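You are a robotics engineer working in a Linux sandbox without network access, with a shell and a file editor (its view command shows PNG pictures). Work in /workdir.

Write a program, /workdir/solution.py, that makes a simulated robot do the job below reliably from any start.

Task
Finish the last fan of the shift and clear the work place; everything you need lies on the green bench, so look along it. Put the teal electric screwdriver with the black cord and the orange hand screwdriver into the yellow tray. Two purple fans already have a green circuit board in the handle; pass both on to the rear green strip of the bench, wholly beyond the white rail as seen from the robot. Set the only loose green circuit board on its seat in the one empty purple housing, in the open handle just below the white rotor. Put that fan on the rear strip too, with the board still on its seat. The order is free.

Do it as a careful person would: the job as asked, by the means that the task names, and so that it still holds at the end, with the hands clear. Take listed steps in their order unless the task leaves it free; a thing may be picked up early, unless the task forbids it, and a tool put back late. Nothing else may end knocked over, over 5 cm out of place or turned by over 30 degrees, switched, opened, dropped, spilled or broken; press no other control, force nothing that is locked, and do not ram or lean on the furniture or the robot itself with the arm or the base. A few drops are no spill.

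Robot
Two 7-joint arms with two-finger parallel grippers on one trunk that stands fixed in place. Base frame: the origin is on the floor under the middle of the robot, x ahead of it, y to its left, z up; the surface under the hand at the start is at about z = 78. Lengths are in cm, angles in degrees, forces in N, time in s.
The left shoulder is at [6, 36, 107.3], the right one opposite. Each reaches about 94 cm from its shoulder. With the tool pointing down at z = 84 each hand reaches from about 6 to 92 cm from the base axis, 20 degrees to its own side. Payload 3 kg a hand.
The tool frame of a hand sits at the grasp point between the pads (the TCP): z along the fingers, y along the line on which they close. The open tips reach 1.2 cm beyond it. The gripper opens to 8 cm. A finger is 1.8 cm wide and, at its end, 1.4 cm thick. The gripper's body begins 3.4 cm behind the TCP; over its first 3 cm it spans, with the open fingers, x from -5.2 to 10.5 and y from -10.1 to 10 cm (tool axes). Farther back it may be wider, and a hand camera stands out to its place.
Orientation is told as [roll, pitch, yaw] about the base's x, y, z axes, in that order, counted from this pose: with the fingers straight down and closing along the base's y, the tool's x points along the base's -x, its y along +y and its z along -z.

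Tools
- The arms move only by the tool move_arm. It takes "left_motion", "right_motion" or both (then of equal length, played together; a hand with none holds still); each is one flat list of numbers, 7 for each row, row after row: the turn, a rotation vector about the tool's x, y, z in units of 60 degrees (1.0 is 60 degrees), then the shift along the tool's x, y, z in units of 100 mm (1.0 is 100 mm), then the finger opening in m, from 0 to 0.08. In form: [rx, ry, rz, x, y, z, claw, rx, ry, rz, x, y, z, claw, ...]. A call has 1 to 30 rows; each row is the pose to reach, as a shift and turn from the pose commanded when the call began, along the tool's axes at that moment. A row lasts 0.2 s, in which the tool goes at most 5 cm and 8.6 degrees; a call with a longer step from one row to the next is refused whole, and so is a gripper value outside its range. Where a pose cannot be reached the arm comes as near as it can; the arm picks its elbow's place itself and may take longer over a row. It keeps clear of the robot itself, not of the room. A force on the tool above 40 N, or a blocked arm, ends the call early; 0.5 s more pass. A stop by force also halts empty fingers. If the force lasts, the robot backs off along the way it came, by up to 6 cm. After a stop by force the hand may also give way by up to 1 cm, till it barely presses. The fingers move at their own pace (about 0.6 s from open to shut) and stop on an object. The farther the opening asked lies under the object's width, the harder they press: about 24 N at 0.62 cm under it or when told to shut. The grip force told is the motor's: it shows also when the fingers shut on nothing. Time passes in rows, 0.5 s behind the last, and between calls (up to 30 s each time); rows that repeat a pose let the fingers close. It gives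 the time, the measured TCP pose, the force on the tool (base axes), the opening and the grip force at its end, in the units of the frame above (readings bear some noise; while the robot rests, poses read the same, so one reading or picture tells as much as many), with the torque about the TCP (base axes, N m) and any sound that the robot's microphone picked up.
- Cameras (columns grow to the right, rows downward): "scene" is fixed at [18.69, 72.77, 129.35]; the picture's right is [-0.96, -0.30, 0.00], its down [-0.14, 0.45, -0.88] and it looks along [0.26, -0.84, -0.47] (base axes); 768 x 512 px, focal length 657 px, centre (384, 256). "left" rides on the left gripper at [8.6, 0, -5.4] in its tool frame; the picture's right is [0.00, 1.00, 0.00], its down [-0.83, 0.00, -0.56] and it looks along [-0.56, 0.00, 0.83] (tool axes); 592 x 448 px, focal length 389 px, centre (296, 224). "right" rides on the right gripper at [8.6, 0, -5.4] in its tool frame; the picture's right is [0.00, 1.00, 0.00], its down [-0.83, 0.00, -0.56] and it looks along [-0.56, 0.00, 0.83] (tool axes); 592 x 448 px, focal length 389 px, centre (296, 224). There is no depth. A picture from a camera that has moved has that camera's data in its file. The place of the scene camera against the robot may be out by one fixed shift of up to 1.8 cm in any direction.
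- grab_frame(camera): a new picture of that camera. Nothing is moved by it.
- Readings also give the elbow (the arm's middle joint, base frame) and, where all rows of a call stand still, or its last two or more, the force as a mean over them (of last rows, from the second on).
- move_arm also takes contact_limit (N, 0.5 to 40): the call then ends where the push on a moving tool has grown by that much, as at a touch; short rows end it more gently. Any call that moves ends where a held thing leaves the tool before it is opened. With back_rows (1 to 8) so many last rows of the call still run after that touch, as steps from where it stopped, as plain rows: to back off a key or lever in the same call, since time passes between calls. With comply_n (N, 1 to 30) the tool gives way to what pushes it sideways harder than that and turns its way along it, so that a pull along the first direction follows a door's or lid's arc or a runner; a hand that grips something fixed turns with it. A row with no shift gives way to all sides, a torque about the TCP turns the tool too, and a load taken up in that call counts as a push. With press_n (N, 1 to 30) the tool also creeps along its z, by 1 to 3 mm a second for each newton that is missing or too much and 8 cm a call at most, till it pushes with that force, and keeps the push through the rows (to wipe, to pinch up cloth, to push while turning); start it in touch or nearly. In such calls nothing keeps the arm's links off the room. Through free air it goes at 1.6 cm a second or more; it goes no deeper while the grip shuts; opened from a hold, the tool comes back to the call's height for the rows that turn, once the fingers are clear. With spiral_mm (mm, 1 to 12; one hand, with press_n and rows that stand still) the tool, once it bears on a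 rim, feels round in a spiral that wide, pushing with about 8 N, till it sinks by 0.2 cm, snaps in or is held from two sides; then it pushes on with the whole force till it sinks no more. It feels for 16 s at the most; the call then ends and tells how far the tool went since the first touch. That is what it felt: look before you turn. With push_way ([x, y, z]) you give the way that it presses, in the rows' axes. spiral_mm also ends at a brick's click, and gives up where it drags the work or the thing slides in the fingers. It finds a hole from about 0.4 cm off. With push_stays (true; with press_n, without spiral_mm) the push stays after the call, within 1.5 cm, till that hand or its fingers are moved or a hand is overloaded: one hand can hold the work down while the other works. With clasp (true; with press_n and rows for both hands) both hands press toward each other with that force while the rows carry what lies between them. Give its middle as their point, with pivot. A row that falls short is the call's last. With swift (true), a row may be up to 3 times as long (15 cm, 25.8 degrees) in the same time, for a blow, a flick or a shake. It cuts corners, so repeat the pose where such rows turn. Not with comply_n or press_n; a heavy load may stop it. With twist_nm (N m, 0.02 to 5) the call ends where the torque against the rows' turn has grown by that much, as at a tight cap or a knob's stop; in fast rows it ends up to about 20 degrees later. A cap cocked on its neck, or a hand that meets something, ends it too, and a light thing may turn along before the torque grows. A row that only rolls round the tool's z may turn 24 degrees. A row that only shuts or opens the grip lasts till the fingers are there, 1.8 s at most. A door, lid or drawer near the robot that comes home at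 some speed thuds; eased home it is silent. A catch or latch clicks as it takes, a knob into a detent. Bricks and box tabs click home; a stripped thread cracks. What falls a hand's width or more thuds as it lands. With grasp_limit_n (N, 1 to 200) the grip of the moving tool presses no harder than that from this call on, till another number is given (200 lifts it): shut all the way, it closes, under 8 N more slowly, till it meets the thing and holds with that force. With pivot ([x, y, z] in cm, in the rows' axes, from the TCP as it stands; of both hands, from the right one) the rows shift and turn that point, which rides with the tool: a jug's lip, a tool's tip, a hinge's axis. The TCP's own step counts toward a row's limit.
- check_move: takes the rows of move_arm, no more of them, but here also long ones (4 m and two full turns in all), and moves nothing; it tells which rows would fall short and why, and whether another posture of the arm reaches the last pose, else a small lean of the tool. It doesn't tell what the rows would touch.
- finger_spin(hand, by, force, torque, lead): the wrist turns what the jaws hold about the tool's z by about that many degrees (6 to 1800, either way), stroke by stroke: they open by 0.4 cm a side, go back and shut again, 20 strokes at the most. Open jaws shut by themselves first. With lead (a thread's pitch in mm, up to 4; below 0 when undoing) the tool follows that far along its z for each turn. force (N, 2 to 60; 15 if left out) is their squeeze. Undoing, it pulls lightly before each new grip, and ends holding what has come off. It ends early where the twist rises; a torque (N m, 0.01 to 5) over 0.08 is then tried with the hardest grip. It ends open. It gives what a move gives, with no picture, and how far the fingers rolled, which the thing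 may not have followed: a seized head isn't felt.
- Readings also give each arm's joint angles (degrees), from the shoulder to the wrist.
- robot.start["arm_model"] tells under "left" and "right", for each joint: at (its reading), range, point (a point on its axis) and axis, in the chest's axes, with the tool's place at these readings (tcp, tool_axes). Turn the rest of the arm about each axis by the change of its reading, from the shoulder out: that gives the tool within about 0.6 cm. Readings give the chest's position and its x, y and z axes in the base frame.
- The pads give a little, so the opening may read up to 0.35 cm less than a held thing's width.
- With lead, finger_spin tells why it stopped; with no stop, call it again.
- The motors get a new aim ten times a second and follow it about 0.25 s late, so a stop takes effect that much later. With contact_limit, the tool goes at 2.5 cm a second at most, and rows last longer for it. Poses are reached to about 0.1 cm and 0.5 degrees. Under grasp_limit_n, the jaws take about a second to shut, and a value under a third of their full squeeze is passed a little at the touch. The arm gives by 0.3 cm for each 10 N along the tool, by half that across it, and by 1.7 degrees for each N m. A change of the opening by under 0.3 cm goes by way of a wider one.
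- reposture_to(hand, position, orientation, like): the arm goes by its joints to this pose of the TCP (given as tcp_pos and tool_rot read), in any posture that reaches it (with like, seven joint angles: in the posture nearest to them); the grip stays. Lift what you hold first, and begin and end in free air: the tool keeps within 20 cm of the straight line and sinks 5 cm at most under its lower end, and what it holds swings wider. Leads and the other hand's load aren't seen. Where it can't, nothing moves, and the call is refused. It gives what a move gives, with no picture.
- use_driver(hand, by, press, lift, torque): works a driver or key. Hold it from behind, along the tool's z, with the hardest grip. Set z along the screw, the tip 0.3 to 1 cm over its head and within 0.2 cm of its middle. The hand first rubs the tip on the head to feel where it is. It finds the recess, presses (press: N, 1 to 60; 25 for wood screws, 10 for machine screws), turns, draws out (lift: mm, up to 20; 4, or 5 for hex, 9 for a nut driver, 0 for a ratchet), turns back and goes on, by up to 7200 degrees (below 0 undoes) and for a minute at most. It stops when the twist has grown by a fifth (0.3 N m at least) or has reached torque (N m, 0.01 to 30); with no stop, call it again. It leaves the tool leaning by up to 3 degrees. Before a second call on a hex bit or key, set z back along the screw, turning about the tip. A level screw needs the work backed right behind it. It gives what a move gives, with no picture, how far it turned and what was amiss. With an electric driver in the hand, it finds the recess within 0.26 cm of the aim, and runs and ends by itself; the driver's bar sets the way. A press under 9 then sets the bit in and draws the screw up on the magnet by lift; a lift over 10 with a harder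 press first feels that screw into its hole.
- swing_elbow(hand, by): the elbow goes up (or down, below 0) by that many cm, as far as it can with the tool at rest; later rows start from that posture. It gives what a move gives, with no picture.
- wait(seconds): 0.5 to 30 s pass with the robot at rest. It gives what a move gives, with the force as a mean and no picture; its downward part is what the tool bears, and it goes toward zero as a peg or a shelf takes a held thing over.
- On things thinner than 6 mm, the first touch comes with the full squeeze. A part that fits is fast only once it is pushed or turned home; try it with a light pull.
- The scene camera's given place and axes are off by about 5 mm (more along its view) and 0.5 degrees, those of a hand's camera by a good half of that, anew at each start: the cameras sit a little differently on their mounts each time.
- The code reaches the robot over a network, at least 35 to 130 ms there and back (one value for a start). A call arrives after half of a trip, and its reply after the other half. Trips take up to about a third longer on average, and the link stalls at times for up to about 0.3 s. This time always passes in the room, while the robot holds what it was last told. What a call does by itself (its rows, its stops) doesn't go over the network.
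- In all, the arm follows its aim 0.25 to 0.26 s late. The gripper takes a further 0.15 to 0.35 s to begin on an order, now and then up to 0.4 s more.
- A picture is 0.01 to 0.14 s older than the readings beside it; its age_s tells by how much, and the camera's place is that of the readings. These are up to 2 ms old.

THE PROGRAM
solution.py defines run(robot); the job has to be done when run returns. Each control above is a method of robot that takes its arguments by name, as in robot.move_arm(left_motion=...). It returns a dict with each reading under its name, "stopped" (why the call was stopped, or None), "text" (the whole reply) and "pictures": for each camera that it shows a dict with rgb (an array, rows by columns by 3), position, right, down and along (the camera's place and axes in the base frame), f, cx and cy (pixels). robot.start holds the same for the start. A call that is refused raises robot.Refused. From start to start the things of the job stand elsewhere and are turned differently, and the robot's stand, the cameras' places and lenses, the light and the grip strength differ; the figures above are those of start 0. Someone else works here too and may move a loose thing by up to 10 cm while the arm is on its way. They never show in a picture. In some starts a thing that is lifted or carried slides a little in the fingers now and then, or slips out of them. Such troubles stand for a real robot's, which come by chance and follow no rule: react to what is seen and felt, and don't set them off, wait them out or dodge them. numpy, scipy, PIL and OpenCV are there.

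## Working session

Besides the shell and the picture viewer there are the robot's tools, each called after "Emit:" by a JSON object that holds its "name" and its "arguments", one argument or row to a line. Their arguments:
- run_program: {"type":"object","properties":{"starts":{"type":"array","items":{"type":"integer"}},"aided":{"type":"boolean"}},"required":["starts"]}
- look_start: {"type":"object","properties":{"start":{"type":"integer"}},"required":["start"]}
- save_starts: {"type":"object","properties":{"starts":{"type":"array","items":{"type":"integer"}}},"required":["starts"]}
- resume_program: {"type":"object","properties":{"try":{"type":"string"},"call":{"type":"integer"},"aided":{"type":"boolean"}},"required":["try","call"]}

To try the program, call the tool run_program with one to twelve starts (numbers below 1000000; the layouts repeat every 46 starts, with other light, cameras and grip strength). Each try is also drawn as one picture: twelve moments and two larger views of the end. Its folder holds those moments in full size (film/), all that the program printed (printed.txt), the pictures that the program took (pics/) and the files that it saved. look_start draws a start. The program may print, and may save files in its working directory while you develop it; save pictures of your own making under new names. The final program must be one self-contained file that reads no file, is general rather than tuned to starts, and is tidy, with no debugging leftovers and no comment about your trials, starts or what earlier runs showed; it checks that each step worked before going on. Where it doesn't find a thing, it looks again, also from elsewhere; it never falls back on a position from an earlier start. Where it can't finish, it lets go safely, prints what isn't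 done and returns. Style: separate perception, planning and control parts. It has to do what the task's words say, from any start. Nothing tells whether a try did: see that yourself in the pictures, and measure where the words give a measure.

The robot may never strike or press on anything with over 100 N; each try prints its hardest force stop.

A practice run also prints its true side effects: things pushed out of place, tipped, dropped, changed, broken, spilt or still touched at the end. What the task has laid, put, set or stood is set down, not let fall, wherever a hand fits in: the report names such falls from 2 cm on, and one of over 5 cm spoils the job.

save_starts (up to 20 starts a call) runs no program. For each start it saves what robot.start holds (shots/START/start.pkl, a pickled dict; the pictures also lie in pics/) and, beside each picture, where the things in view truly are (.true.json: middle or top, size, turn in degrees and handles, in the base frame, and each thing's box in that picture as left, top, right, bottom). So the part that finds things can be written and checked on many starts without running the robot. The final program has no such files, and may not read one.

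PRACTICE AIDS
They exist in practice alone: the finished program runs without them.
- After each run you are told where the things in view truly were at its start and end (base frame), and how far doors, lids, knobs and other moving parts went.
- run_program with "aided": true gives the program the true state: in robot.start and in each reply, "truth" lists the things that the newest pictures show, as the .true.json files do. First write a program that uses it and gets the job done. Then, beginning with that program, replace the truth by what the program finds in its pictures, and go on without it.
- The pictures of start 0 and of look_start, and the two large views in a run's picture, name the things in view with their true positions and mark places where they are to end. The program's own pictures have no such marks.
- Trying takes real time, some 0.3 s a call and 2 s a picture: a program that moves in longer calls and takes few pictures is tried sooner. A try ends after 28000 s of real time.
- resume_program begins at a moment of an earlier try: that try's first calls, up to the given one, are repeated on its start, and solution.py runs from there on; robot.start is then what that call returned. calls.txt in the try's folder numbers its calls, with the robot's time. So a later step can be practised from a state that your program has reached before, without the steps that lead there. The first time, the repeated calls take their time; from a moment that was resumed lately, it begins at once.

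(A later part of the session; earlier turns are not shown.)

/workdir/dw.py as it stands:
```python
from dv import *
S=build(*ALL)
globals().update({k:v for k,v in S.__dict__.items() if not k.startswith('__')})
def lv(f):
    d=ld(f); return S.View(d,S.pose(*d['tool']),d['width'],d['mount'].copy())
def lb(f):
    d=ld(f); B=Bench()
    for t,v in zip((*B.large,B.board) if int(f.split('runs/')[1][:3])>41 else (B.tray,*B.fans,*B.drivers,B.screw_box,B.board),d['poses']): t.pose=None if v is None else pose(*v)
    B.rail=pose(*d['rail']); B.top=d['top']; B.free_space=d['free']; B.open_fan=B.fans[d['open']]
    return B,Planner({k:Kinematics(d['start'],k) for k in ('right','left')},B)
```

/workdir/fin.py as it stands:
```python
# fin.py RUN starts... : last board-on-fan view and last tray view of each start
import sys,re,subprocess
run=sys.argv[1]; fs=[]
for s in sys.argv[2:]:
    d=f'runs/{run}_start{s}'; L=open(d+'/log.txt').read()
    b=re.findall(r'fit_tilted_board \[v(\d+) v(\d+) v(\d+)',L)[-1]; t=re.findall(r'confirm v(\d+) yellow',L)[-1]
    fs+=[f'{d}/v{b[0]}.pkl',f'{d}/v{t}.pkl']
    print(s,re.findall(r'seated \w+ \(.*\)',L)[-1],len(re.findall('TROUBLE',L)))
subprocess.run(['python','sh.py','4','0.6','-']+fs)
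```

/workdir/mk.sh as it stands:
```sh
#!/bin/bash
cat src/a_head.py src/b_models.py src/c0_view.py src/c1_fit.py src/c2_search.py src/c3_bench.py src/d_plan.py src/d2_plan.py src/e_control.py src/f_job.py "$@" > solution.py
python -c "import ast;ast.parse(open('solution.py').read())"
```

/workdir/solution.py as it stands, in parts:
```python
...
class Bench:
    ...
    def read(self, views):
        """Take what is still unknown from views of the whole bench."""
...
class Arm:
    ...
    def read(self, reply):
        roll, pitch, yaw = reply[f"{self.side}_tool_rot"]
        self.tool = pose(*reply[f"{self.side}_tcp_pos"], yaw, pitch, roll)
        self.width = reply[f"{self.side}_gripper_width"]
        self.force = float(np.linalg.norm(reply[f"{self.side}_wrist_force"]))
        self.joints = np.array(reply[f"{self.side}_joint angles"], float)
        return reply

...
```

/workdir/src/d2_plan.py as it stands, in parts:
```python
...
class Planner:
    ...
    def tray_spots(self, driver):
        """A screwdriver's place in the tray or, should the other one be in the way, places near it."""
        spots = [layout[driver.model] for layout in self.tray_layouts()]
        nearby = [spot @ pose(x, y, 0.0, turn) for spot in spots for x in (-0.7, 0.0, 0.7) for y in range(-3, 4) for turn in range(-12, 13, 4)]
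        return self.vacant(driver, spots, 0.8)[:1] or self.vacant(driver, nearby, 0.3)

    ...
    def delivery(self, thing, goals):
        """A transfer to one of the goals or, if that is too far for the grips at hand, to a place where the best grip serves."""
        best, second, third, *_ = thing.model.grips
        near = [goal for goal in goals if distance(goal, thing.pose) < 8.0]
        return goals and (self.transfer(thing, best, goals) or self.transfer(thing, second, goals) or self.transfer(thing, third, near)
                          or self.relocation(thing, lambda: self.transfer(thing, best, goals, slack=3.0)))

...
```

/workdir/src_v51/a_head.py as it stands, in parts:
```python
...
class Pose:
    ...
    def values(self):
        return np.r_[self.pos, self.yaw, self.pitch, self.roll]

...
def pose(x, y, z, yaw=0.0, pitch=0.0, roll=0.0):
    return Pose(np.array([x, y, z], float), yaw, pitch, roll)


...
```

```bash
cd /workdir && cat > t85.py <<'E'
from dw import *
import time
B,P=lb('runs/051_start76/b54.pkl')
d=B.drivers[0]; t=time.time()
tr=P.delivery(d,P.tray_spots(d)); print(tr.side,tr.grip.pose.values.round(1),tr.grip.opening,tr.goal.values.round(1),time.time()-t)
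E
python t85.py
```

```text
right [-4.3  0.   1.9  0.  -0.   0. ] 4.0 [ 64.  -34.3  78.3 -68.2  -0.    0. ] 0.610490083694458
```

Emit:
{"name": "run_program", "arguments": {
  "starts": [231,234,236,239,242,244,247,250,253,254,256,258]
}}

```text
start 231: the program ran to its end; ended at 785 s after 395 calls; force stops 0; side effects: none; picture: runs/052_start231/film.png
truly, at the start (base frame, cm): electric screwdriver middle [29.7, -26.0, 79.9], turned 7.0 degrees; yellow tray middle [50.8, -39.7, 80.0], turned -91.0 degrees; hand screwdriver middle [28.2, 21.5, 79.5], turned -91.0 degrees; right finished fan housing middle [63.0, 18.7, 81.3], turned -93.0 degrees; rear bench strip top [84.0, 1.0, 78.0], turned -90.0 degrees; left finished fan housing middle [63.0, 28.0, 81.3], turned -96.0 degrees; circuit board middle [43.3, 8.2, 78.4], turned -77.0 degrees; current fan board seat top [42.7, -0.5, 80.8], turned 83.0 degrees; current fan housing middle [42.0, -0.8, 80.5], turned 83.0 degrees; wide display plug middle [58.3, 18.7, 81.6], turned 57.0 degrees; display lead middle [61.3, 18.0, 82.4]; motor lead middle [62.2, 20.5, 82.6]; fitted circuit board middle [62.3, 18.5, 82.1], turned -93.0 degrees; display lead middle [62.0, 26.2, 82.6]; narrow motor plug middle [60.6, 21.5, 81.5], turned -93.0 degrees; wide display plug middle [60.3, 25.6, 81.5], turned -96.0 degrees
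truly, at the end (base frame, cm): electric screwdriver middle [52.6, -38.5, 80.1], turned 66.0 degrees; yellow tray middle [50.8, -40.5, 80.0], turned -88.0 degrees; hand screwdriver middle [48.0, -45.6, 79.7], turned -15.0 degrees; right finished fan housing middle [81.3, 18.0, 80.5], turned -90.0 degrees; rear bench strip top [84.0, 1.0, 78.0], turned -90.0 degrees; left finished fan housing middle [81.3, 32.2, 80.5], turned -90.0 degrees; circuit board middle [79.7, -8.6, 81.2], turned 30.0 degrees; current fan board seat top [79.8, -8.6, 80.8], turned 30.0 degrees; current fan housing middle [79.2, -8.2, 80.5], turned 30.0 degrees; voltage knob middle [40.8, 64.7, 84.9], turned to 0.0 degrees (shut 0.0, open 240.0); tester switch middle [34.7, 64.7, 83.9], turned to -0.0 degrees (shut 0.0, open 24.0); screwdriver plug middle [57.6, -71.0, 86.5], turned -90.0 degrees; screwdriver cord middle [43.0, -55.2, 79.7]; motor tester middle [40.5, 70.5, 81.0], turned -90.0 degrees; start lever middle [49.1, -39.6, 80.1], turned to -0.0 degrees (shut 0.0, open 8.0); torque ring middle [43.8, -34.1, 80.1], turned to 45.0 degrees (shut 0.0, open 180.0)
truly, parts that move: voltage knob turns from 0 (shut) to 240 (open) degrees: 0 at the start, 0 to 0 on the way, 0 at the end; tester switch turns from 0 (shut) to 24 (open) degrees: -0 at the start, -0 to -0 on the way, -0 at the end; current fan rotor turns from 0 (shut) to 360 (open) degrees: 0 at the start, -1.4 to 0.5 on the way, -1.2 at the end; left finished fan rotor turns from 0 (shut) to 360 (open) degrees: -0 at the start, -0 to 0.2 on the way, 0.2 at the end; right finished fan rotor turns from 0 (shut) to 360 (open) degrees: -0 at the start, -0 to 0.3 on the way, 0.3 at the end; direction switch slides from 0 (shut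) to 14 (open) mm: 0 at the start, 0 to 0 on the way, 0 at the end; start lever turns from 0 (shut) to 8 (open) degrees: -0 at the start, -0 to -0 on the way, -0 at the end; screwdriver bit turns from 0 (shut) to 360 (open) degrees: -0 at the start, -0 to -0 on the way, 0 at the end
All done.

start 234: the program ran to its end; ended at 659 s after 324 calls; force stops 0; side effects: none; picture: runs/052_start234/film.png
truly, at the start (base frame, cm): electric screwdriver middle [34.7, -16.0, 79.9], turned 7.0 degrees; yellow tray middle [55.8, -29.7, 80.0], turned -91.0 degrees; hand screwdriver middle [43.9, 32.3, 79.5], turned -175.0 degrees; right finished fan housing middle [68.0, 28.7, 81.3], turned -93.0 degrees; rear bench strip top [89.0, 11.0, 78.0], turned -90.0 degrees; left finished fan housing middle [68.0, 38.0, 81.3], turned -96.0 degrees; circuit board middle [61.8, 8.0, 78.4], turned 147.0 degrees; current fan board seat top [45.9, 13.9, 80.8], turned -68.0 degrees; current fan housing middle [46.4, 14.4, 80.5], turned -68.0 degrees; wide display plug middle [63.3, 28.7, 81.6], turned 57.0 degrees; narrow motor plug middle [63.4, 38.6, 81.6], turned 4.0 degrees; display lead middle [67.0, 36.2, 82.6]; wide display plug middle [65.3, 35.6, 81.5], turned -96.0 degrees; motor lead middle [67.2, 30.5, 82.6]; narrow motor plug middle [65.6, 31.5, 81.5], turned -93.0 degrees; display lead middle [66.3, 28.0, 82.4]
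truly, at the end (base frame, cm): electric screwdriver middle [57.5, -28.5, 80.1], turned 63.0 degrees; yellow tray middle [55.8, -29.7, 80.0], turned -91.0 degrees; hand screwdriver middle [52.8, -34.7, 79.8], turned -16.0 degrees; right finished fan housing middle [86.3, 28.0, 80.5], turned -90.0 degrees; rear bench strip top [89.0, 11.0, 78.0], turned -90.0 degrees; left finished fan housing middle [86.5, 42.0, 80.5], turned -91.0 degrees; circuit board middle [85.7, 13.8, 81.2], turned -90.0 degrees; current fan board seat top [85.6, 13.8, 80.8], turned -90.0 degrees; current fan housing middle [86.3, 14.1, 80.5], turned -90.0 degrees; screwdriver plug middle [62.6, -61.0, 86.5], turned -90.0 degrees; screwdriver cord middle [55.0, -53.5, 79.4]; start lever middle [53.9, -29.4, 80.1], turned to -0.0 degrees (shut 0.0, open 8.0)
truly, parts that move: voltage knob turns from 0 (shut) to 240 (open) degrees: 0 at the start, 0 to 0 on the way, 0 at the end; current fan rotor turns from 0 (shut) to 360 (open) degrees: 0 at the start, -0.2 to 0.7 on the way, 0.7 at the end; right finished fan rotor turns from 0 (shut) to 360 (open) degrees: -0 at the start, -0 to -0 on the way, -0 at the end; direction switch slides from 0 (shut) to 14 (open) mm: 0 at the start, 0 to 0 on the way, 0 at the end; start lever turns from 0 (shut) to 8 (open) degrees: -0 at the start, -0 to -0 on the way, -0 at the end; torque ring turns from 0 (shut) to 180 (open) degrees: 45 at the start, 45 to 45 on the way, 45 at the end; screwdriver bit turns from 0 (shut) to 360 (open) degrees: -0 at the start, -0 to -0 on the way, 0 at the end; left finished fan rotor turns from 0 (shut) to 360 (open) degrees: 0.2 at the start, 0.2 to 0.2 on the way, 0.2 at the end
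board onto its seat: the held thing left the fingers
last fan onto the rear strip: the held thing left the fingers
All done.

start 236: the program ran to its end; ended at 766 s after 342 calls; force stops 0; side effects: none; picture: runs/052_start236/film.png
truly, at the start (base frame, cm): electric screwdriver middle [29.7, -26.0, 79.9], turned 7.0 degrees; yellow tray middle [50.8, -39.7, 80.0], turned -91.0 degrees; hand screwdriver middle [47.3, 36.3, 79.5], turned -88.0 degrees; right finished fan housing middle [63.0, 18.7, 81.3], turned -93.0 degrees; rear bench strip top [84.0, 1.0, 78.0], turned -90.0 degrees; left finished fan housing middle [63.0, 28.0, 81.3], turned -96.0 degrees; circuit board middle [46.7, 10.2, 78.4], turned -77.0 degrees; current fan board seat top [37.8, 10.4, 80.8], turned -170.0 degrees; current fan housing middle [38.2, 9.8, 80.5], turned -170.0 degrees; motor lead middle [61.5, 28.7, 82.4]; narrow motor plug middle [58.4, 28.6, 81.6], turned 4.0 degrees; fitted circuit board middle [62.3, 27.7, 82.1], turned -96.0 degrees; display lead middle [62.0, 26.2, 82.6]; left finished fan rotor middle [67.8, 27.5, 82.8], turned to -0.0 degrees (shut 0.0, open 360.0); wide display plug middle [60.3, 25.6, 81.5], turned -96.0 degrees; screw tray middle [43.2, -14.9, 79.5], turned -100.0 degrees
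truly, at the end (base frame, cm): electric screwdriver middle [52.3, -38.7, 80.1], turned 64.0 degrees; yellow tray middle [51.1, -40.1, 80.0], turned -90.0 degrees; hand screwdriver middle [48.5, -44.9, 79.8], turned -15.0 degrees; right finished fan housing middle [81.6, 17.9, 80.5], turned -90.0 degrees; rear bench strip top [84.0, 1.0, 78.0], turned -90.0 degrees; left finished fan housing middle [81.5, 32.0, 80.5], turned -90.0 degrees; circuit board middle [76.2, 4.8, 81.2], turned -179.0 degrees; current fan board seat top [76.2, 4.8, 80.8], turned -180.0 degrees; current fan housing middle [76.5, 4.2, 80.5], turned -180.0 degrees; voltage knob middle [40.8, 64.7, 84.9], turned to 0.0 degrees (shut 0.0, open 240.0); tester switch middle [34.7, 64.7, 83.9], turned to -0.0 degrees (shut 0.0, open 24.0); screwdriver plug middle [57.6, -71.0, 86.5], turned -90.0 degrees; screwdriver cord middle [43.2, -55.3, 79.6]; motor tester middle [40.5, 70.5, 81.0], turned -90.0 degrees; start lever middle [48.8, -39.7, 80.1], turned to -0.0 degrees (shut 0.0, open 8.0); tester cord middle [54.3, 75.3, 79.0]
truly, parts that move: left finished fan rotor turns from 0 (shut) to 360 (open) degrees: -0 at the start, -0.1 to -0 on the way, -0.1 at the end; voltage knob turns from 0 (shut) to 240 (open) degrees: 0 at the start, 0 to 0 on the way, 0 at the end; tester switch turns from 0 (shut) to 24 (open) degrees: -0 at the start, -0 to -0 on the way, -0 at the end; current fan rotor turns from 0 (shut) to 360 (open) degrees: 0 at the start, -0.3 to 1.2 on the way, 0.9 at the end; right finished fan rotor turns from 0 (shut) to 360 (open) degrees: -0 at the start, -0.3 to -0 on the way, -0.3 at the end; start lever turns from 0 (shut) to 8 (open) degrees: -0 at the start, -0 to -0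 on the way, -0 at the end; direction switch slides from 0 (shut) to 14 (open) mm: 0 at the start, 0 to 0 on the way, 0 at the end; screwdriver bit turns from 0 (shut) to 360 (open) degrees: -0 at the start, -0 to -0 on the way, -0 at the end
All done.

start 239: the program ran to its end; ended at 624 s after 291 calls; force stops 0; side effects: none; picture: runs/052_start239/film.png
truly, at the start (base frame, cm): electric screwdriver middle [34.7, -16.0, 79.9], turned 7.0 degrees; yellow tray middle [54.7, -33.6, 80.0], turned 173.0 degrees; hand screwdriver middle [40.6, 28.1, 79.5], turned 0.0 degrees; right finished fan housing middle [68.0, 28.7, 81.3], turned -93.0 degrees; rear bench strip top [89.0, 11.0, 78.0], turned -90.0 degrees; left finished fan housing middle [68.0, 38.0, 81.3], turned -96.0 degrees; circuit board middle [59.9, 3.8, 78.4], turned 172.0 degrees; current fan board seat top [39.5, 12.8, 80.8], turned -110.0 degrees; current fan housing middle [40.2, 12.9, 80.5], turned -110.0 degrees; screw tray middle [48.2, -4.9, 79.5], turned -100.0 degrees; torque ring middle [34.0, -6.2, 79.9], turned to 45.0 degrees (shut 0.0, open 180.0); narrow motor plug middle [63.4, 38.6, 81.6], turned 4.0 degrees; screwdriver bit middle [33.6, -3.2, 79.9], turned to -0.0 degrees (shut 0.0, open 360.0); motor lead middle [66.5, 38.7, 82.4]; display lead middle [67.0, 36.2, 82.6]; wide display plug middle [65.3, 35.6, 81.5], turned -96.0 degrees
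truly, at the end (base frame, cm): electric screwdriver middle [53.5, -35.5, 80.6], turned 19.0 degrees; yellow tray middle [54.7, -33.6, 80.0], turned 173.0 degrees; hand screwdriver middle [60.4, -31.5, 79.8], turned -81.0 degrees; right finished fan housing middle [86.2, 28.1, 80.5], turned -90.0 degrees; rear bench strip top [89.0, 11.0, 78.0], turned -90.0 degrees; circuit board middle [83.0, 12.6, 81.2], turned -150.0 degrees; current fan board seat top [83.0, 12.5, 80.8], turned -150.0 degrees; current fan housing middle [83.6, 12.1, 80.5], turned -150.0 degrees; screwdriver plug middle [62.6, -61.0, 86.5], turned -90.0 degrees; screwdriver cord middle [47.7, -58.1, 79.2]; direction switch middle [57.0, -36.7, 80.8], slid to 0.0 (shut 0.0, open 1.4); start lever middle [50.3, -33.7, 80.4], turned to -0.0 degrees (shut 0.0, open 8.0)
truly, parts that move: torque ring turns from 0 (shut) to 180 (open) degrees: 45 at the start, 45 to 45 on the way, 45 at the end; screwdriver bit turns from 0 (shut) to 360 (open) degrees: -0 at the start, -0 to -0 on the way, -0 at the end; voltage knob turns from 0 (shut) to 240 (open) degrees: 0 at the start, 0 to 0 on the way, 0 at the end; current fan rotor turns from 0 (shut) to 360 (open) degrees: -0 at the start, -0 to 3.5 on the way, 3.3 at the end; right finished fan rotor turns from 0 (shut) to 360 (open) degrees: -0 at the start, -0 to 0.1 on the way, 0.1 at the end; direction switch slides from 0 (shut) to 14 (open) mm: 0 at the start, 0 to 0 on the way, 0 at the end; start lever turns from 0 (shut) to 8 (open) degrees: -0 at the start, -0 to -0 on the way, -0 at the end; left finished fan rotor turns from 0 (shut) to 360 (open) degrees: 0.3 at the start, 0.3 to 0.3 on the way, 0.3 at the end
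All done.

start 242: the program ran to its end; ended at 798 s after 380 calls; force stops 0; side effects: none; picture: runs/052_start242/film.png
truly, at the start (base frame, cm): electric screwdriver middle [24.7, -20.9, 79.9], turned 7.0 degrees; yellow tray middle [45.5, -37.3, 80.0], turned -93.0 degrees; hand screwdriver middle [29.5, 23.0, 79.5], turned 128.0 degrees; right finished fan housing middle [58.0, 23.7, 81.3], turned -93.0 degrees; rear bench strip top [79.0, 6.0, 78.0], turned -90.0 degrees; left finished fan housing middle [58.0, 33.0, 81.3], turned -96.0 degrees; circuit board middle [51.6, -11.9, 78.4], turned -173.0 degrees; current fan board seat top [29.0, 7.2, 80.8], turned -88.0 degrees; current fan housing middle [29.7, 7.6, 80.5], turned -88.0 degrees; motor lead middle [56.5, 33.7, 82.4]; display lead middle [57.0, 31.2, 82.6]; left finished fan rotor middle [62.8, 32.5, 82.8], turned to -0.0 degrees (shut 0.0, open 360.0); fitted circuit board middle [57.3, 32.8, 82.1], turned -96.0 degrees; narrow motor plug middle [53.4, 33.6, 81.6], turned 4.0 degrees; wide display plug middle [55.3, 30.6, 81.5], turned -96.0 degrees; motor lead middle [57.2, 25.5, 82.6]
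truly, at the end (base frame, cm): electric screwdriver middle [47.0, -36.3, 80.1], turned 64.0 degrees; yellow tray middle [45.9, -38.1, 80.0], turned -91.0 degrees; hand screwdriver middle [43.0, -43.2, 79.7], turned -16.0 degrees; right finished fan housing middle [76.6, 23.9, 80.5], turned -90.0 degrees; left finished fan housing middle [76.6, 36.0, 80.5], turned -90.0 degrees; circuit board middle [73.6, 9.4, 81.2], turned -29.0 degrees; current fan board seat top [73.6, 9.4, 80.8], turned -30.0 degrees; current fan housing middle [73.7, 10.1, 80.5], turned -30.0 degrees; screwdriver plug middle [52.6, -66.0, 86.5], turned -90.0 degrees; screwdriver cord middle [35.7, -51.7, 79.7]; start lever middle [43.5, -37.2, 80.1], turned to -0.0 degrees (shut 0.0, open 8.0); direction switch middle [50.4, -34.6, 80.1], slid to 0.0 (shut 0.0, open 1.4); torque ring middle [38.4, -31.6, 80.1], turned to 45.0 degrees (shut 0.0, open 180.0); screwdriver bit middle [35.8, -30.2, 80.1], turned to -0.0 degrees (shut 0.0, open 360.0)
truly, parts that move: left finished fan rotor turns from 0 (shut) to 360 (open) degrees: -0 at the start, -0 to 0.2 on the way, 0.2 at the end; current fan rotor turns from 0 (shut) to 360 (open) degrees: 0 at the start, -2.4 to 1.1 on the way, 0.8 at the end; right finished fan rotor turns from 0 (shut) to 360 (open) degrees: -0 at the start, -0.3 to -0 on the way, -0.3 at the end; direction switch slides from 0 (shut) to 14 (open) mm: 0 at the start, 0 to 0 on the way, 0 at the end; torque ring turns from 0 (shut) to 180 (open) degrees: 45 at the start, 45 to 45 on the way, 45 at the end; screwdriver bit turns from 0 (shut) to 360 (open) degrees: -0 at the start, -0 to -0 on the way, -0 at the end; start lever turns from 0 (shut) to 8 (open) degrees: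 -0 at the start, -0 to -0 on the way, -0 at the end
hand screwdriver into the tray: the hand screwdriver is no longer where it was
All done.

start 244: the program ran to its end; ended at 869 s after 419 calls; force stops 0; side effects: none; picture: runs/052_start244/film.png
truly, at the start (base frame, cm): electric screwdriver middle [29.8, -25.9, 79.9], turned 7.0 degrees; yellow tray middle [50.8, -39.6, 80.0], turned -91.0 degrees; hand screwdriver middle [35.7, 16.2, 79.5], turned 67.0 degrees; right finished fan housing middle [63.0, 18.7, 81.3], turned -93.0 degrees; rear bench strip top [84.0, 1.0, 78.0], turned -90.0 degrees; left finished fan housing middle [63.0, 28.0, 81.3], turned -96.0 degrees; circuit board middle [52.2, -0.6, 78.4], turned 68.0 degrees; current fan board seat top [37.1, -0.3, 80.8], turned -89.0 degrees; current fan housing middle [37.8, 0.0, 80.5], turned -89.0 degrees; motor lead middle [62.2, 20.5, 82.6]; display lead middle [61.3, 18.0, 82.4]; display lead middle [62.0, 26.3, 82.6]; wide display plug middle [58.3, 18.7, 81.6], turned 57.0 degrees; fitted circuit board middle [62.3, 18.5, 82.1], turned -93.0 degrees; narrow motor plug middle [60.6, 21.5, 81.5], turned -93.0 degrees; motor lead middle [61.4, 28.7, 82.4]
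truly, at the end (base frame, cm): electric screwdriver middle [52.7, -38.6, 80.1], turned 63.0 degrees; yellow tray middle [51.1, -40.1, 80.0], turned -90.0 degrees; hand screwdriver middle [48.2, -45.2, 79.7], turned -16.0 degrees; right finished fan housing middle [81.1, 18.0, 80.5], turned -90.0 degrees; left finished fan housing middle [81.2, 32.1, 80.5], turned -90.0 degrees; circuit board middle [80.4, 1.5, 81.2], turned -60.0 degrees; current fan board seat top [80.5, 1.4, 80.8], turned -60.0 degrees; current fan housing middle [80.9, 2.0, 80.5], turned -60.0 degrees; screwdriver plug middle [57.6, -71.0, 86.5], turned -90.0 degrees; screwdriver cord middle [43.4, -55.3, 79.6]; start lever middle [49.2, -39.5, 80.1], turned to -0.0 degrees (shut 0.0, open 8.0); torque ring middle [44.2, -33.8, 80.1], turned to 45.0 degrees (shut 0.0, open 180.0); direction switch middle [56.1, -37.0, 80.1], slid to 0.0 (shut 0.0, open 1.4); screwdriver bit middle [41.5, -32.5, 80.1], turned to -0.0 degrees (shut 0.0, open 360.0)
truly, parts that move: voltage knob turns from 0 (shut) to 240 (open) degrees: 0 at the start, 0 to 0 on the way, 0 at the end; tester switch turns from 0 (shut) to 24 (open) degrees: -0 at the start, -0 to -0 on the way, -0 at the end; current fan rotor turns from 0 (shut) to 360 (open) degrees: 0 at the start, -0.5 to 1.4 on the way, 1.2 at the end; left finished fan rotor turns from 0 (shut) to 360 (open) degrees: -0 at the start, -0.1 to -0 on the way, -0.1 at the end; right finished fan rotor turns from 0 (shut) to 360 (open) degrees: -0 at the start, -0 to 0.5 on the way, 0.5 at the end; start lever turns from 0 (shut) to 8 (open) degrees: -0 at the start, -0 to -0 on the way, -0 at the end; direction switch slides from 0 (shut) to 14 (open) mm: 0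 at the start, 0 to 0 on the way, 0 at the end; screwdriver bit turns from 0 (shut) to 360 (open) degrees: -0 at the start, -0 to -0 on the way, -0 at the end
hand screwdriver into the tray: the held thing left the fingers
electric screwdriver into the tray: the held thing left the fingers
All done.

start 247: the program ran to its end; ended at 658 s after 315 calls; force stops 0; side effects: none; picture: runs/052_start247/film.png
truly, at the start (base frame, cm): electric screwdriver middle [34.8, -25.9, 79.9], turned 7.0 degrees; yellow tray middle [55.8, -39.6, 80.0], turned -91.0 degrees; hand screwdriver middle [41.5, 14.3, 79.5], turned -46.0 degrees; right finished fan housing middle [68.0, 18.7, 81.3], turned -93.0 degrees; rear bench strip top [89.0, 1.0, 78.0], turned -90.0 degrees; left finished fan housing middle [68.0, 28.0, 81.3], turned -96.0 degrees; circuit board middle [62.8, 10.1, 78.4], turned 133.0 degrees; current fan board seat top [42.1, -0.3, 80.8], turned -89.0 degrees; current fan housing middle [42.8, 0.0, 80.5], turned -89.0 degrees; narrow motor plug middle [63.4, 28.6, 81.6], turned 4.0 degrees; display lead middle [67.0, 26.3, 82.6]; motor lead middle [66.4, 28.7, 82.4]; wide display plug middle [63.3, 18.7, 81.6], turned 57.0 degrees; wide display plug middle [65.3, 25.7, 81.5], turned -96.0 degrees; motor lead middle [67.2, 20.5, 82.6]; narrow motor plug middle [65.6, 21.5, 81.5], turned -93.0 degrees
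truly, at the end (base frame, cm): electric screwdriver middle [57.7, -38.8, 80.1], turned 63.0 degrees; yellow tray middle [55.8, -39.7, 80.0], turned -91.0 degrees; hand screwdriver middle [52.9, -44.5, 79.8], turned -15.0 degrees; right finished fan housing middle [86.7, 17.8, 80.5], turned -90.0 degrees; rear bench strip top [89.0, 1.0, 78.0], turned -90.0 degrees; left finished fan housing middle [86.4, 32.1, 80.5], turned -90.0 degrees; circuit board middle [85.7, -14.2, 81.2], turned -90.0 degrees; current fan board seat top [85.6, -14.2, 80.8], turned -90.0 degrees; current fan housing middle [86.3, -13.9, 80.5], turned -90.0 degrees; voltage knob middle [45.8, 64.7, 84.9], turned to 0.0 degrees (shut 0.0, open 240.0); tester switch middle [39.7, 64.7, 83.9], turned to -0.0 degrees (shut 0.0, open 24.0); motor tester middle [45.5, 70.5, 81.0], turned -90.0 degrees; screwdriver cord middle [52.6, -59.8, 79.4]; screwdriver plug middle [62.6, -71.0, 86.5], turned -90.0 degrees; start lever middle [54.1, -39.7, 80.1], turned to -0.0 degrees (shut 0.0, open 8.0); torque ring middle [49.1, -34.0, 80.1], turned to 44.9 degrees (shut 0.0, open 180.0)
truly, parts that move: voltage knob turns from 0 (shut) to 240 (open) degrees: 0 at the start, 0 to 0 on the way, 0 at the end; tester switch turns from 0 (shut) to 24 (open) degrees: -0 at the start, -0 to -0 on the way, -0 at the end; current fan rotor turns from 0 (shut) to 360 (open) degrees: 0 at the start, -0.5 to 0.9 on the way, -0.2 at the end; direction switch slides from 0 (shut) to 14 (open) mm: 0 at the start, 0 to 0 on the way, 0 at the end; start lever turns from 0 (shut) to 8 (open) degrees: -0 at the start, -0 to -0 on the way, -0 at the end; screwdriver bit turns from 0 (shut) to 360 (open) degrees: -0 at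 the start, -0 to -0 on the way, 0 at the end; torque ring turns from 0 (shut) to 180 (open) degrees: 45 at the start, 44.9 to 45 on the way, 44.9 at the end; right finished fan rotor turns from 0 (shut) to 360 (open) degrees: -0 at the start, -0.1 to -0 on the way, -0.1 at the end
All done.

start 250: the program ran to its end; ended at 712 s after 346 calls; force stops 0; side effects: none; picture: runs/052_start250/film.png
truly, at the start (base frame, cm): electric screwdriver middle [34.7, -21.0, 79.9], turned 7.0 degrees; yellow tray middle [57.7, -34.4, 80.1], turned 178.0 degrees; hand screwdriver middle [50.6, 33.3, 79.5], turned 92.0 degrees; right finished fan housing middle [68.0, 23.7, 81.3], turned -93.0 degrees; rear bench strip top [89.0, 6.0, 78.0], turned -90.0 degrees; left finished fan housing middle [68.0, 33.0, 81.3], turned -96.0 degrees; circuit board middle [52.3, 17.4, 78.4], turned -128.0 degrees; current fan board seat top [37.5, 11.0, 80.8], turned -88.0 degrees; current fan housing middle [38.2, 11.3, 80.5], turned -88.0 degrees; narrow motor plug middle [63.4, 33.6, 81.6], turned 4.0 degrees; motor lead middle [66.5, 33.7, 82.4]; display lead middle [67.0, 31.2, 82.6]; wide display plug middle [65.3, 30.6, 81.5], turned -96.0 degrees; fitted circuit board middle [67.3, 32.7, 82.1], turned -96.0 degrees; motor lead middle [67.2, 25.5, 82.6]; narrow motor plug middle [65.6, 26.5, 81.5], turned -93.0 degrees
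truly, at the end (base frame, cm): electric screwdriver middle [56.3, -36.2, 80.6], turned 24.0 degrees; yellow tray middle [57.7, -34.4, 80.0], turned 178.0 degrees; hand screwdriver middle [62.3, -31.7, 79.8], turned -75.0 degrees; right finished fan housing middle [86.4, 24.0, 80.5], turned -90.0 degrees; left finished fan housing middle [86.6, 36.0, 80.5], turned -90.0 degrees; circuit board middle [85.3, 12.1, 81.2], turned -119.0 degrees; current fan board seat top [85.2, 12.1, 80.8], turned -119.0 degrees; current fan housing middle [85.9, 12.1, 80.5], turned -119.0 degrees; screwdriver plug middle [62.6, -66.0, 86.5], turned -90.0 degrees; screwdriver cord middle [49.3, -61.8, 79.2]; start lever middle [53.0, -34.6, 80.4], turned to -0.0 degrees (shut 0.0, open 8.0); direction switch middle [59.9, -37.1, 80.8], slid to 0.0 (shut 0.0, open 1.4)
truly, parts that move: voltage knob turns from 0 (shut) to 240 (open) degrees: 0 at the start, 0 to 0 on the way, 0 at the end; tester switch turns from 0 (shut) to 24 (open) degrees: -0 at the start, -0 to -0 on the way, -0 at the end; current fan rotor turns from 0 (shut) to 360 (open) degrees: -0 at the start, -0.3 to 1.3 on the way, 0.6 at the end; screwdriver bit turns from 0 (shut) to 360 (open) degrees: -0 at the start, -0 to -0 on the way, 0 at the end; start lever turns from 0 (shut) to 8 (open) degrees: -0 at the start, -0 to -0 on the way, -0 at the end; direction switch slides from 0 (shut) to 14 (open) mm: 0 at the start, 0 to 0 on the way, 0 at the end; torque ring turns from 0 (shut) to 180 (open) degrees: 45 at the start, 45 to 45.3 on the way, 45.3 at the end; right finished fan rotor turns from 0 (shut) to 360 (open) degrees: -0 at the start, -0 to -0 on the way, -0 at the end
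last fan onto the rear strip: the held thing left the fingers
All done.

start 253: the program ran to its end; ended at 652 s after 279 calls; force stops 0; side effects: none; picture: runs/052_start253/film.png
truly, at the start (base frame, cm): electric screwdriver middle [34.7, -16.0, 79.9], turned 7.0 degrees; yellow tray middle [56.2, -34.1, 80.0], turned -162.0 degrees; hand screwdriver middle [47.7, 32.9, 79.5], turned 159.0 degrees; right finished fan housing middle [68.0, 28.7, 81.3], turned -93.0 degrees; rear bench strip top [89.0, 11.0, 78.0], turned -90.0 degrees; left finished fan housing middle [68.0, 38.0, 81.3], turned -96.0 degrees; circuit board middle [60.7, 10.8, 78.4], turned 52.0 degrees; current fan board seat top [37.5, 12.4, 80.8], turned -8.0 degrees; current fan housing middle [37.3, 13.1, 80.5], turned -8.0 degrees; narrow motor plug middle [63.4, 38.6, 81.6], turned 4.0 degrees; display lead middle [67.0, 36.2, 82.6]; screw tray middle [48.2, -4.9, 79.5], turned -100.0 degrees; motor lead middle [66.5, 38.7, 82.4]; wide display plug middle [63.3, 28.7, 81.6], turned 57.0 degrees; wide display plug middle [65.3, 35.6, 81.5], turned -96.0 degrees; motor lead middle [67.2, 30.5, 82.6]
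truly, at the end (base frame, cm): electric screwdriver middle [55.9, -36.5, 80.6], turned 43.0 degrees; yellow tray middle [56.2, -34.1, 80.0], turned -162.0 degrees; hand screwdriver middle [60.4, -30.0, 79.8], turned -55.0 degrees; right finished fan housing middle [86.3, 28.1, 80.5], turned -90.0 degrees; rear bench strip top [89.0, 11.0, 78.0], turned -90.0 degrees; left finished fan housing middle [86.1, 42.1, 80.5], turned -89.0 degrees; circuit board middle [81.8, -8.8, 81.2], turned 0.0 degrees; current fan board seat top [81.9, -8.8, 80.8], turned 0.0 degrees; current fan housing middle [81.6, -8.1, 80.5], turned 0.0 degrees; voltage knob middle [45.8, 74.7, 84.9], turned to 0.0 degrees (shut 0.0, open 240.0); screwdriver plug middle [62.6, -61.0, 86.5], turned -90.0 degrees; tester switch middle [39.7, 74.7, 83.9], turned to -0.0 degrees (shut 0.0, open 24.0); screwdriver cord middle [50.7, -57.3, 79.2]; motor tester middle [45.5, 80.5, 81.0], turned -90.0 degrees; start lever middle [52.3, -36.2, 80.4], turned to -0.0 degrees (shut 0.0, open 8.0); direction switch middle [59.6, -36.2, 80.8], slid to 0.0 (shut 0.0, open 1.4)
truly, parts that move: current fan rotor turns from 0 (shut) to 360 (open) degrees: 0 at the start, -0.1 to 1.4 on the way, 1.4 at the end; voltage knob turns from 0 (shut) to 240 (open) degrees: 0 at the start, 0 to 0 on the way, 0 at the end; screwdriver bit turns from 0 (shut) to 360 (open) degrees: -0 at the start, -0 to -0 on the way, 0 at the end; torque ring turns from 0 (shut) to 180 (open) degrees: 45 at the start, 45 to 45 on the way, 45 at the end; right finished fan rotor turns from 0 (shut) to 360 (open) degrees: -0 at the start, -0 to -0 on the way, 0 at the end; tester switch turns from 0 (shut) to 24 (open) degrees: -0 at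 the start, -0 to -0 on the way, -0 at the end; direction switch slides from 0 (shut) to 14 (open) mm: 0 at the start, 0 to 0 on the way, 0 at the end; start lever turns from 0 (shut) to 8 (open) degrees: -0 at the start, -0 to -0 on the way, -0 at the end
board onto its seat: the views of the board do not agree
All done.

start 254: the program ran to its end; ended at 701 s after 296 calls; force stops 0; side effects: none; picture: runs/052_start254/film.png
truly, at the start (base frame, cm): electric screwdriver middle [29.7, -26.0, 79.9], turned 7.0 degrees; yellow tray middle [50.8, -39.7, 80.0], turned -91.0 degrees; hand screwdriver middle [37.7, 16.7, 79.5], turned -26.0 degrees; right finished fan housing middle [63.0, 18.7, 81.3], turned -93.0 degrees; rear bench strip top [84.0, 1.0, 78.0], turned -90.0 degrees; left finished fan housing middle [63.0, 28.0, 81.3], turned -96.0 degrees; circuit board middle [57.0, 8.8, 78.4], turned -114.0 degrees; current fan board seat top [37.1, -0.3, 80.8], turned -89.0 degrees; current fan housing middle [37.8, 0.0, 80.5], turned -89.0 degrees; wide display plug middle [58.3, 18.7, 81.6], turned 57.0 degrees; display lead middle [61.3, 18.0, 82.4]; motor lead middle [62.2, 20.5, 82.6]; narrow motor plug middle [60.6, 21.5, 81.5], turned -93.0 degrees; narrow motor plug middle [58.4, 28.6, 81.6], turned 4.0 degrees; display lead middle [62.0, 26.2, 82.6]; wide display plug middle [60.3, 25.6, 81.5], turned -96.0 degrees
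truly, at the end (base frame, cm): electric screwdriver middle [52.6, -38.6, 80.1], turned 64.0 degrees; yellow tray middle [51.0, -39.9, 80.0], turned -90.0 degrees; hand screwdriver middle [48.2, -45.0, 79.8], turned -16.0 degrees; right finished fan housing middle [81.4, 18.0, 80.5], turned -91.0 degrees; rear bench strip top [84.0, 1.0, 78.0], turned -90.0 degrees; left finished fan housing middle [81.5, 32.0, 80.5], turned -90.0 degrees; circuit board middle [80.6, -0.6, 81.2], turned -60.0 degrees; current fan board seat top [80.5, -0.6, 80.8], turned -60.0 degrees; current fan housing middle [80.9, -0.1, 80.5], turned -60.0 degrees; voltage knob middle [40.8, 64.7, 84.9], turned to 0.0 degrees (shut 0.0, open 240.0); tester switch middle [34.7, 64.7, 83.9], turned to -0.0 degrees (shut 0.0, open 24.0); screwdriver plug middle [57.6, -71.0, 86.5], turned -90.0 degrees; screwdriver cord middle [43.4, -55.1, 79.6]; motor tester middle [40.5, 70.5, 81.0], turned -90.0 degrees; start lever middle [49.0, -39.5, 80.1], turned to -0.0 degrees (shut 0.0, open 8.0); tester cord middle [54.3, 75.3, 79.0]
truly, parts that move: voltage knob turns from 0 (shut) to 240 (open) degrees: 0 at the start, 0 to 0 on the way, 0 at the end; tester switch turns from 0 (shut) to 24 (open) degrees: -0 at the start, -0 to -0 on the way, -0 at the end; current fan rotor turns from 0 (shut) to 360 (open) degrees: 0 at the start, -0.9 to 0 on the way, -0.4 at the end; left finished fan rotor turns from 0 (shut) to 360 (open) degrees: -0 at the start, -0 to 0.2 on the way, 0.2 at the end; right finished fan rotor turns from 0 (shut) to 360 (open) degrees: -0 at the start, -0 to 0.2 on the way, 0.2 at the end; direction switch slides from 0 (shut) to 14 (open) mm: 0 at the start, 0 to 0 on the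 way, -0 at the end; screwdriver bit turns from 0 (shut) to 360 (open) degrees: -0 at the start, -0 to -0 on the way, -0 at the end; torque ring turns from 0 (shut) to 180 (open) degrees: 45 at the start, 45 to 45 on the way, 45 at the end
All done.

start 256: the program ran to its end; ended at 629 s after 284 calls; force stops 0; side effects: none; picture: runs/052_start256/film.png
truly, at the start (base frame, cm): electric screwdriver middle [29.8, -25.9, 79.9], turned 7.0 degrees; yellow tray middle [50.8, -39.6, 80.0], turned -91.0 degrees; hand screwdriver middle [29.1, 26.8, 79.5], turned -97.0 degrees; right finished fan housing middle [63.0, 18.7, 81.3], turned -93.0 degrees; rear bench strip top [84.0, 1.0, 78.0], turned -90.0 degrees; left finished fan housing middle [63.0, 28.0, 81.3], turned -96.0 degrees; circuit board middle [53.7, -4.3, 78.4], turned -71.0 degrees; current fan board seat top [43.0, 8.7, 80.8], turned 45.0 degrees; current fan housing middle [42.3, 9.0, 80.5], turned 45.0 degrees; motor lead middle [61.4, 28.7, 82.4]; display lead middle [62.0, 26.3, 82.6]; fitted circuit board middle [62.3, 27.8, 82.1], turned -96.0 degrees; narrow motor plug middle [58.4, 28.6, 81.6], turned 4.0 degrees; left finished fan rotor middle [67.8, 27.5, 82.8], turned to -0.0 degrees (shut 0.0, open 360.0); wide display plug middle [60.3, 25.7, 81.5], turned -96.0 degrees; motor lead middle [62.2, 20.5, 82.6]
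truly, at the end (base frame, cm): electric screwdriver middle [52.3, -38.4, 80.1], turned 65.0 degrees; yellow tray middle [51.1, -40.1, 80.0], turned -90.0 degrees; hand screwdriver middle [48.2, -45.2, 79.7], turned -17.0 degrees; rear bench strip top [84.0, 1.0, 78.0], turned -90.0 degrees; circuit board middle [79.9, -8.4, 81.2], turned 30.0 degrees; current fan board seat top [79.9, -8.4, 80.8], turned 30.0 degrees; current fan housing middle [79.4, -8.0, 80.5], turned 30.0 degrees; voltage knob middle [40.8, 64.7, 84.9], turned to 0.0 degrees (shut 0.0, open 240.0); tester switch middle [34.7, 64.7, 83.9], turned to -0.0 degrees (shut 0.0, open 24.0); screwdriver plug middle [57.6, -71.0, 86.5], turned -90.0 degrees; screwdriver cord middle [43.4, -55.3, 79.6]; motor tester middle [40.5, 70.5, 81.0], turned -90.0 degrees; start lever middle [48.8, -39.4, 80.1], turned to -0.0 degrees (shut 0.0, open 8.0); tester plug middle [57.6, 84.0, 86.5], turned -90.0 degrees; torque ring middle [43.6, -33.9, 80.1], turned to 45.0 degrees (shut 0.0, open 180.0); screwdriver bit middle [40.9, -32.7, 80.1], turned to -0.0 degrees (shut 0.0, open 360.0)
truly, parts that move: left finished fan rotor turns from 0 (shut) to 360 (open) degrees: -0 at the start, -0.3 to -0 on the way, -0.3 at the end; voltage knob turns from 0 (shut) to 240 (open) degrees: 0 at the start, 0 to 0 on the way, 0 at the end; tester switch turns from 0 (shut) to 24 (open) degrees: -0 at the start, -0 to -0 on the way, -0 at the end; current fan rotor turns from 0 (shut) to 360 (open) degrees: 0 at the start, 0 to 1.6 on the way, 1.6 at the end; right finished fan rotor turns from 0 (shut) to 360 (open) degrees: -0 at the start, -0.1 to -0 on the way, -0.1 at the end; direction switch slides from 0 (shut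) to 14 (open) mm: 0 at the start, 0 to 0 on the way, 0 at the end; screwdriver bit turns from 0 (shut) to 360 (open) degrees: -0 at the start, -0 to -0 on the way, -0 at the end; torque ring turns from 0 (shut) to 180 (open) degrees: 45 at the start, 45 to 45 on the way, 45 at the end
All done.

start 258: the program ran to its end; ended at 563 s after 260 calls; force stops 0; side effects: none; picture: runs/052_start258/film.png
truly, at the start (base frame, cm): electric screwdriver middle [34.8, -15.9, 79.9], turned 7.0 degrees; yellow tray middle [55.8, -29.6, 80.0], turned -91.0 degrees; hand screwdriver middle [39.5, 30.3, 79.5], turned 155.0 degrees; right finished fan housing middle [68.0, 28.7, 81.3], turned -93.0 degrees; rear bench strip top [89.0, 11.0, 78.0], turned -90.0 degrees; left finished fan housing middle [68.0, 38.0, 81.3], turned -96.0 degrees; circuit board middle [59.6, 6.1, 78.4], turned -162.0 degrees; current fan board seat top [39.9, 18.7, 80.8], turned 85.0 degrees; current fan housing middle [39.2, 18.5, 80.5], turned 85.0 degrees; screw tray middle [48.2, -4.9, 79.5], turned -100.0 degrees; wide display plug middle [63.3, 28.7, 81.6], turned 57.0 degrees; display lead middle [66.3, 28.0, 82.4]; motor lead middle [67.2, 30.5, 82.6]; narrow motor plug middle [65.6, 31.5, 81.5], turned -93.0 degrees; narrow motor plug middle [63.4, 38.6, 81.6], turned 4.0 degrees; display lead middle [67.0, 36.3, 82.6]
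truly, at the end (base frame, cm): electric screwdriver middle [57.3, -28.7, 80.1], turned 64.0 degrees; yellow tray middle [55.8, -29.6, 80.0], turned -91.0 degrees; hand screwdriver middle [53.1, -34.9, 79.8], turned -16.0 degrees; right finished fan housing middle [86.5, 27.9, 80.5], turned -89.0 degrees; left finished fan housing middle [86.2, 42.1, 80.5], turned -90.0 degrees; circuit board middle [81.9, -8.6, 81.2], turned 1.0 degrees; current fan board seat top [82.0, -8.6, 80.8], turned 1.0 degrees; current fan housing middle [81.7, -8.0, 80.5], turned 1.0 degrees; screwdriver plug middle [62.6, -61.0, 86.5], turned -90.0 degrees; screwdriver cord middle [55.0, -53.5, 79.4]; start lever middle [53.8, -29.6, 80.1], turned to -0.0 degrees (shut 0.0, open 8.0)
truly, parts that move: current fan rotor turns from 0 (shut) to 360 (open) degrees: -0 at the start, -0.1 to 1.1 on the way, 1.1 at the end; right finished fan rotor turns from 0 (shut) to 360 (open) degrees: -0 at the start, -0.1 to -0 on the way, -0.1 at the end; direction switch slides from 0 (shut) to 14 (open) mm: 0 at the start, 0 to 0 on the way, 0 at the end; start lever turns from 0 (shut) to 8 (open) degrees: -0 at the start, -0 to -0 on the way, -0 at the end; torque ring turns from 0 (shut) to 180 (open) degrees: 45 at the start, 45 to 45 on the way, 45 at the end; screwdriver bit turns from 0 (shut) to 360 (open) degrees: -0 at the start, -0 to -0 on the way, -0 at the end; left finished fan rotor turns from 0 (shut) to 360 (open) degrees: -0 at the start, -0 to 0.2 on the way, 0.2 at the end
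All done.
```

```bash
cd /workdir && cp -r src src_v52 && python fin.py 052 239 256; ./mk.sh && python - <<'E'
import ast,re,collections
s=open('solution.py').read(); t=ast.parse(s)
names=collections.Counter()
for n in ast.walk(t):
    if isinstance(n,ast.Name) and isinstance(n.ctx,ast.Load): names[n.id]+=1
    if isinstance(n,ast.Attribute) and isinstance(n.ctx,ast.Load): names[n.attr]+=1
defs=set()
for n in ast.walk(t):
    if isinstance(n,(ast.FunctionDef,ast.ClassDef)): defs.add(n.name)
    if isinstance(n,ast.Name) and isinstance(n.ctx,ast.Store): defs.add(n.id)
    if isinstance(n,ast.Attribute) and isinstance(n.ctx,ast.Store): defs.add(n.attr)
    if isinstance(n,ast.alias): defs.add(n.asname or n.name)
    if isinstance(n,ast.arg): defs.add(n.arg)
print('unused',[d for d in defs if not names[d]])
import builtins
print('undefined',{n.id for n in ast.walk(t) if isinstance(n,ast.Name) and n.id not in defs and not hasattr(builtins,n.id)})
for k in re.findall(r'^        "(\w+)": ',s,re.M):
    if s.count('"%s"'%k)<2: print('layer unused',k)
print(len(s.splitlines()),max(map(len,s.splitlines())))
print([l for l in s.splitlines() if 'print(' in l or 'open(' in l])
E
grep -n "#" solution.py | grep -v -- "-----" | cut -c1-170
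```

```text
239 seated True (-0.06 -0.04 0.04|-0.3 -0.6 0.1) 0
256 seated True (-0.07 0.02 0.05|0.6 0.3 0.2) 0
unused ['__init__', '_', '__matmul__']
undefined {'refusal', 'impasse'}
1903 143
['                print(f"{name}: {impasse}")', '                print(f"{name}: {trouble}")', '    print("Not done: " + "; ".join(left_over) if left_over else "All done.")']
20:# Geometry
119:# Models of the things, each in its own frame
209:    anchor: Patch  # one telling point, from which a search starts
210:    grain: float  # how coarsely it may be searched for
211:    outline: list  # discs (x, y, radius, top) that cover it
212:    span: float = 36.0  # the camera's distance for a close look
213:    pass_mark: float = 0.72  # the least agreement of a match
214:    far_margin: float = 0.0  # what is added to that for a match from afar, where taller things look much like it
215:    least_support: float = 0.25  # the least share of its edges that a close look has to bear out
216:    grips: tuple = ()  # lists of grips, the best first
217:    levels: tuple = (0.0,)  # the heights over the bench of what it may lie on
218:    rest: Pose = pose(0, 0, 0)  # how it lies on a level surface
219:    carry_height: float = 2.2  # how far over the bare bench it is carried
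229:# The rail's frame has y along it, and x from the work place across to the rear strip.
242:# The hand's frame is that of its Pose: x away from the camera, y across the fingers, z up from the grasp point.
272:# A fan lies open side up on its head. x runs across the handle, y towards the head, z up from the foot.
275:PAST_TABS = (56.0, 64.0, 116.0, 124.0)  # the hand's yaws at which the fingers meet the head between its tabs and its neck
297:# What the hand's camera sees of a fan while the hand holds a board over the seat.
331:# The board's frame is in the middle of its plate's upper face, with x towards the USB socket.
336:# Held by its narrow white socket, the board leaves its rim free to go into the housing.
368:# What the hand's own camera sees of a held board, looking over the USB socket at a slant.
376:# Lines on the board that the motor's lead crosses when the board is under it, and when it is past the small socket too.
381:# Both screwdrivers have x towards the tip and z up from what they lie on.
436:# The tray and the box of screws have y along their length.
453:# Slantwise and side by side, the screwdrivers lie flat in the tray, with room around them for the fingers.
471:# Perception
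817:    if not 0.08 < best.pose.local(view.tool.pos)[2] - TIP_LENGTH < 0.53:  # the fingertips are between the plate and the socket's top
980:# Planning
1104:# Two leads arch over the seat. The board dives between them, slides under one, and sidesteps the other.
1111:# From over the seat, its corner dips between the ribs and feels for one of them; then it is laid flat.
1315:# Control
1455:            with suppress(Slipped):  # while the fingers are still closing, only their width tells what they hold
1484:# The job
1499:    # Tool poses of the left hand from which the bench is surveyed; the right hand mirrors them.
```

```bash
cd /workdir && for d in runs/051_* runs/052_*; do echo -n "$d seat_board x$(grep -c '> seat_board' $d/log.txt) STOP>8: "; grep STOP $d/log.txt | grep -o "F [0-9]*" | awk '$2>8{printf "%s ",$2}'; grep "seated" $d/log.txt | tail -1 | cut -c6-80; done
```

```text
runs/051_start140 seat_board x1 STOP>8:    seated True (-0.02 0.06 0.04|0.2 0.3 0.5)
runs/051_start145 seat_board x1 STOP>8:    seated True (-0.04 -0.04 0.04|0.5 -0.0 0.2)
runs/051_start149 seat_board x1 STOP>8:    seated True (-0.05 0.06 0.03|-0.0 0.9 0.4)
runs/051_start153 seat_board x1 STOP>8: 9    seated True (-0.02 0.04 0.03|0.1 0.7 0.1)
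runs/051_start156 seat_board x1 STOP>8:    seated True (-0.05 -0.02 0.06|0.2 -0.4 0.4)
runs/051_start160 seat_board x1 STOP>8:    seated True (-0.03 0.05 0.04|0.1 0.2 0.6)
runs/051_start165 seat_board x2 STOP>8:    seated True (-0.05 0.02 0.04|0.6 1.0 0.5)
runs/051_start169 seat_board x1 STOP>8:    seated True (-0.06 0.05 0.03|-0.2 0.9 0.4)
runs/051_start67 seat_board x1 STOP>8:    seated True (-0.06 0.00 0.04|0.1 0.3 0.9)
runs/051_start76 seat_board x1 STOP>8: 9    seated True (-0.06 0.06 0.02|0.1 0.5 -0.2)
runs/052_start231 seat_board x1 STOP>8:    seated True (-0.07 -0.02 0.05|-0.3 0.8 0.3)
runs/052_start234 seat_board x1 STOP>8:    seated True (-0.02 0.06 0.01|0.1 0.2 -0.4)
runs/052_start236 seat_board x1 STOP>8: 15    seated True (-0.05 -0.03 0.02|0.2 0.4 0.4)
runs/052_start239 seat_board x1 STOP>8:    seated True (-0.06 -0.04 0.04|-0.3 -0.6 0.1)
runs/052_start242 seat_board x1 STOP>8: 9    seated True (-0.07 -0.05 0.03|0.6 0.8 0.3)
runs/052_start244 seat_board x1 STOP>8: 9 9 9    seated True (-0.04 -0.02 0.04|-0.3 0.9 -0.1)
runs/052_start247 seat_board x1 STOP>8:    seated True (-0.05 0.06 0.01|-0.0 0.2 -0.5)
runs/052_start250 seat_board x1 STOP>8: 11    seated True (-0.01 0.06 0.02|0.1 -0.3 -0.6)
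runs/052_start253 seat_board x1 STOP>8:    seated True (-0.06 -0.05 0.04|0.0 1.0 0.7)
runs/052_start254 seat_board x1 STOP>8: 11    seated True (-0.05 0.06 0.03|-0.2 0.7 0.1)
runs/052_start256 seat_board x1 STOP>8:    seated True (-0.07 0.02 0.05|0.6 0.3 0.2)
runs/052_start258 seat_board x1 STOP>8:    seated True (-0.07 -0.01 0.03|0.4 1.8 0.4)
```

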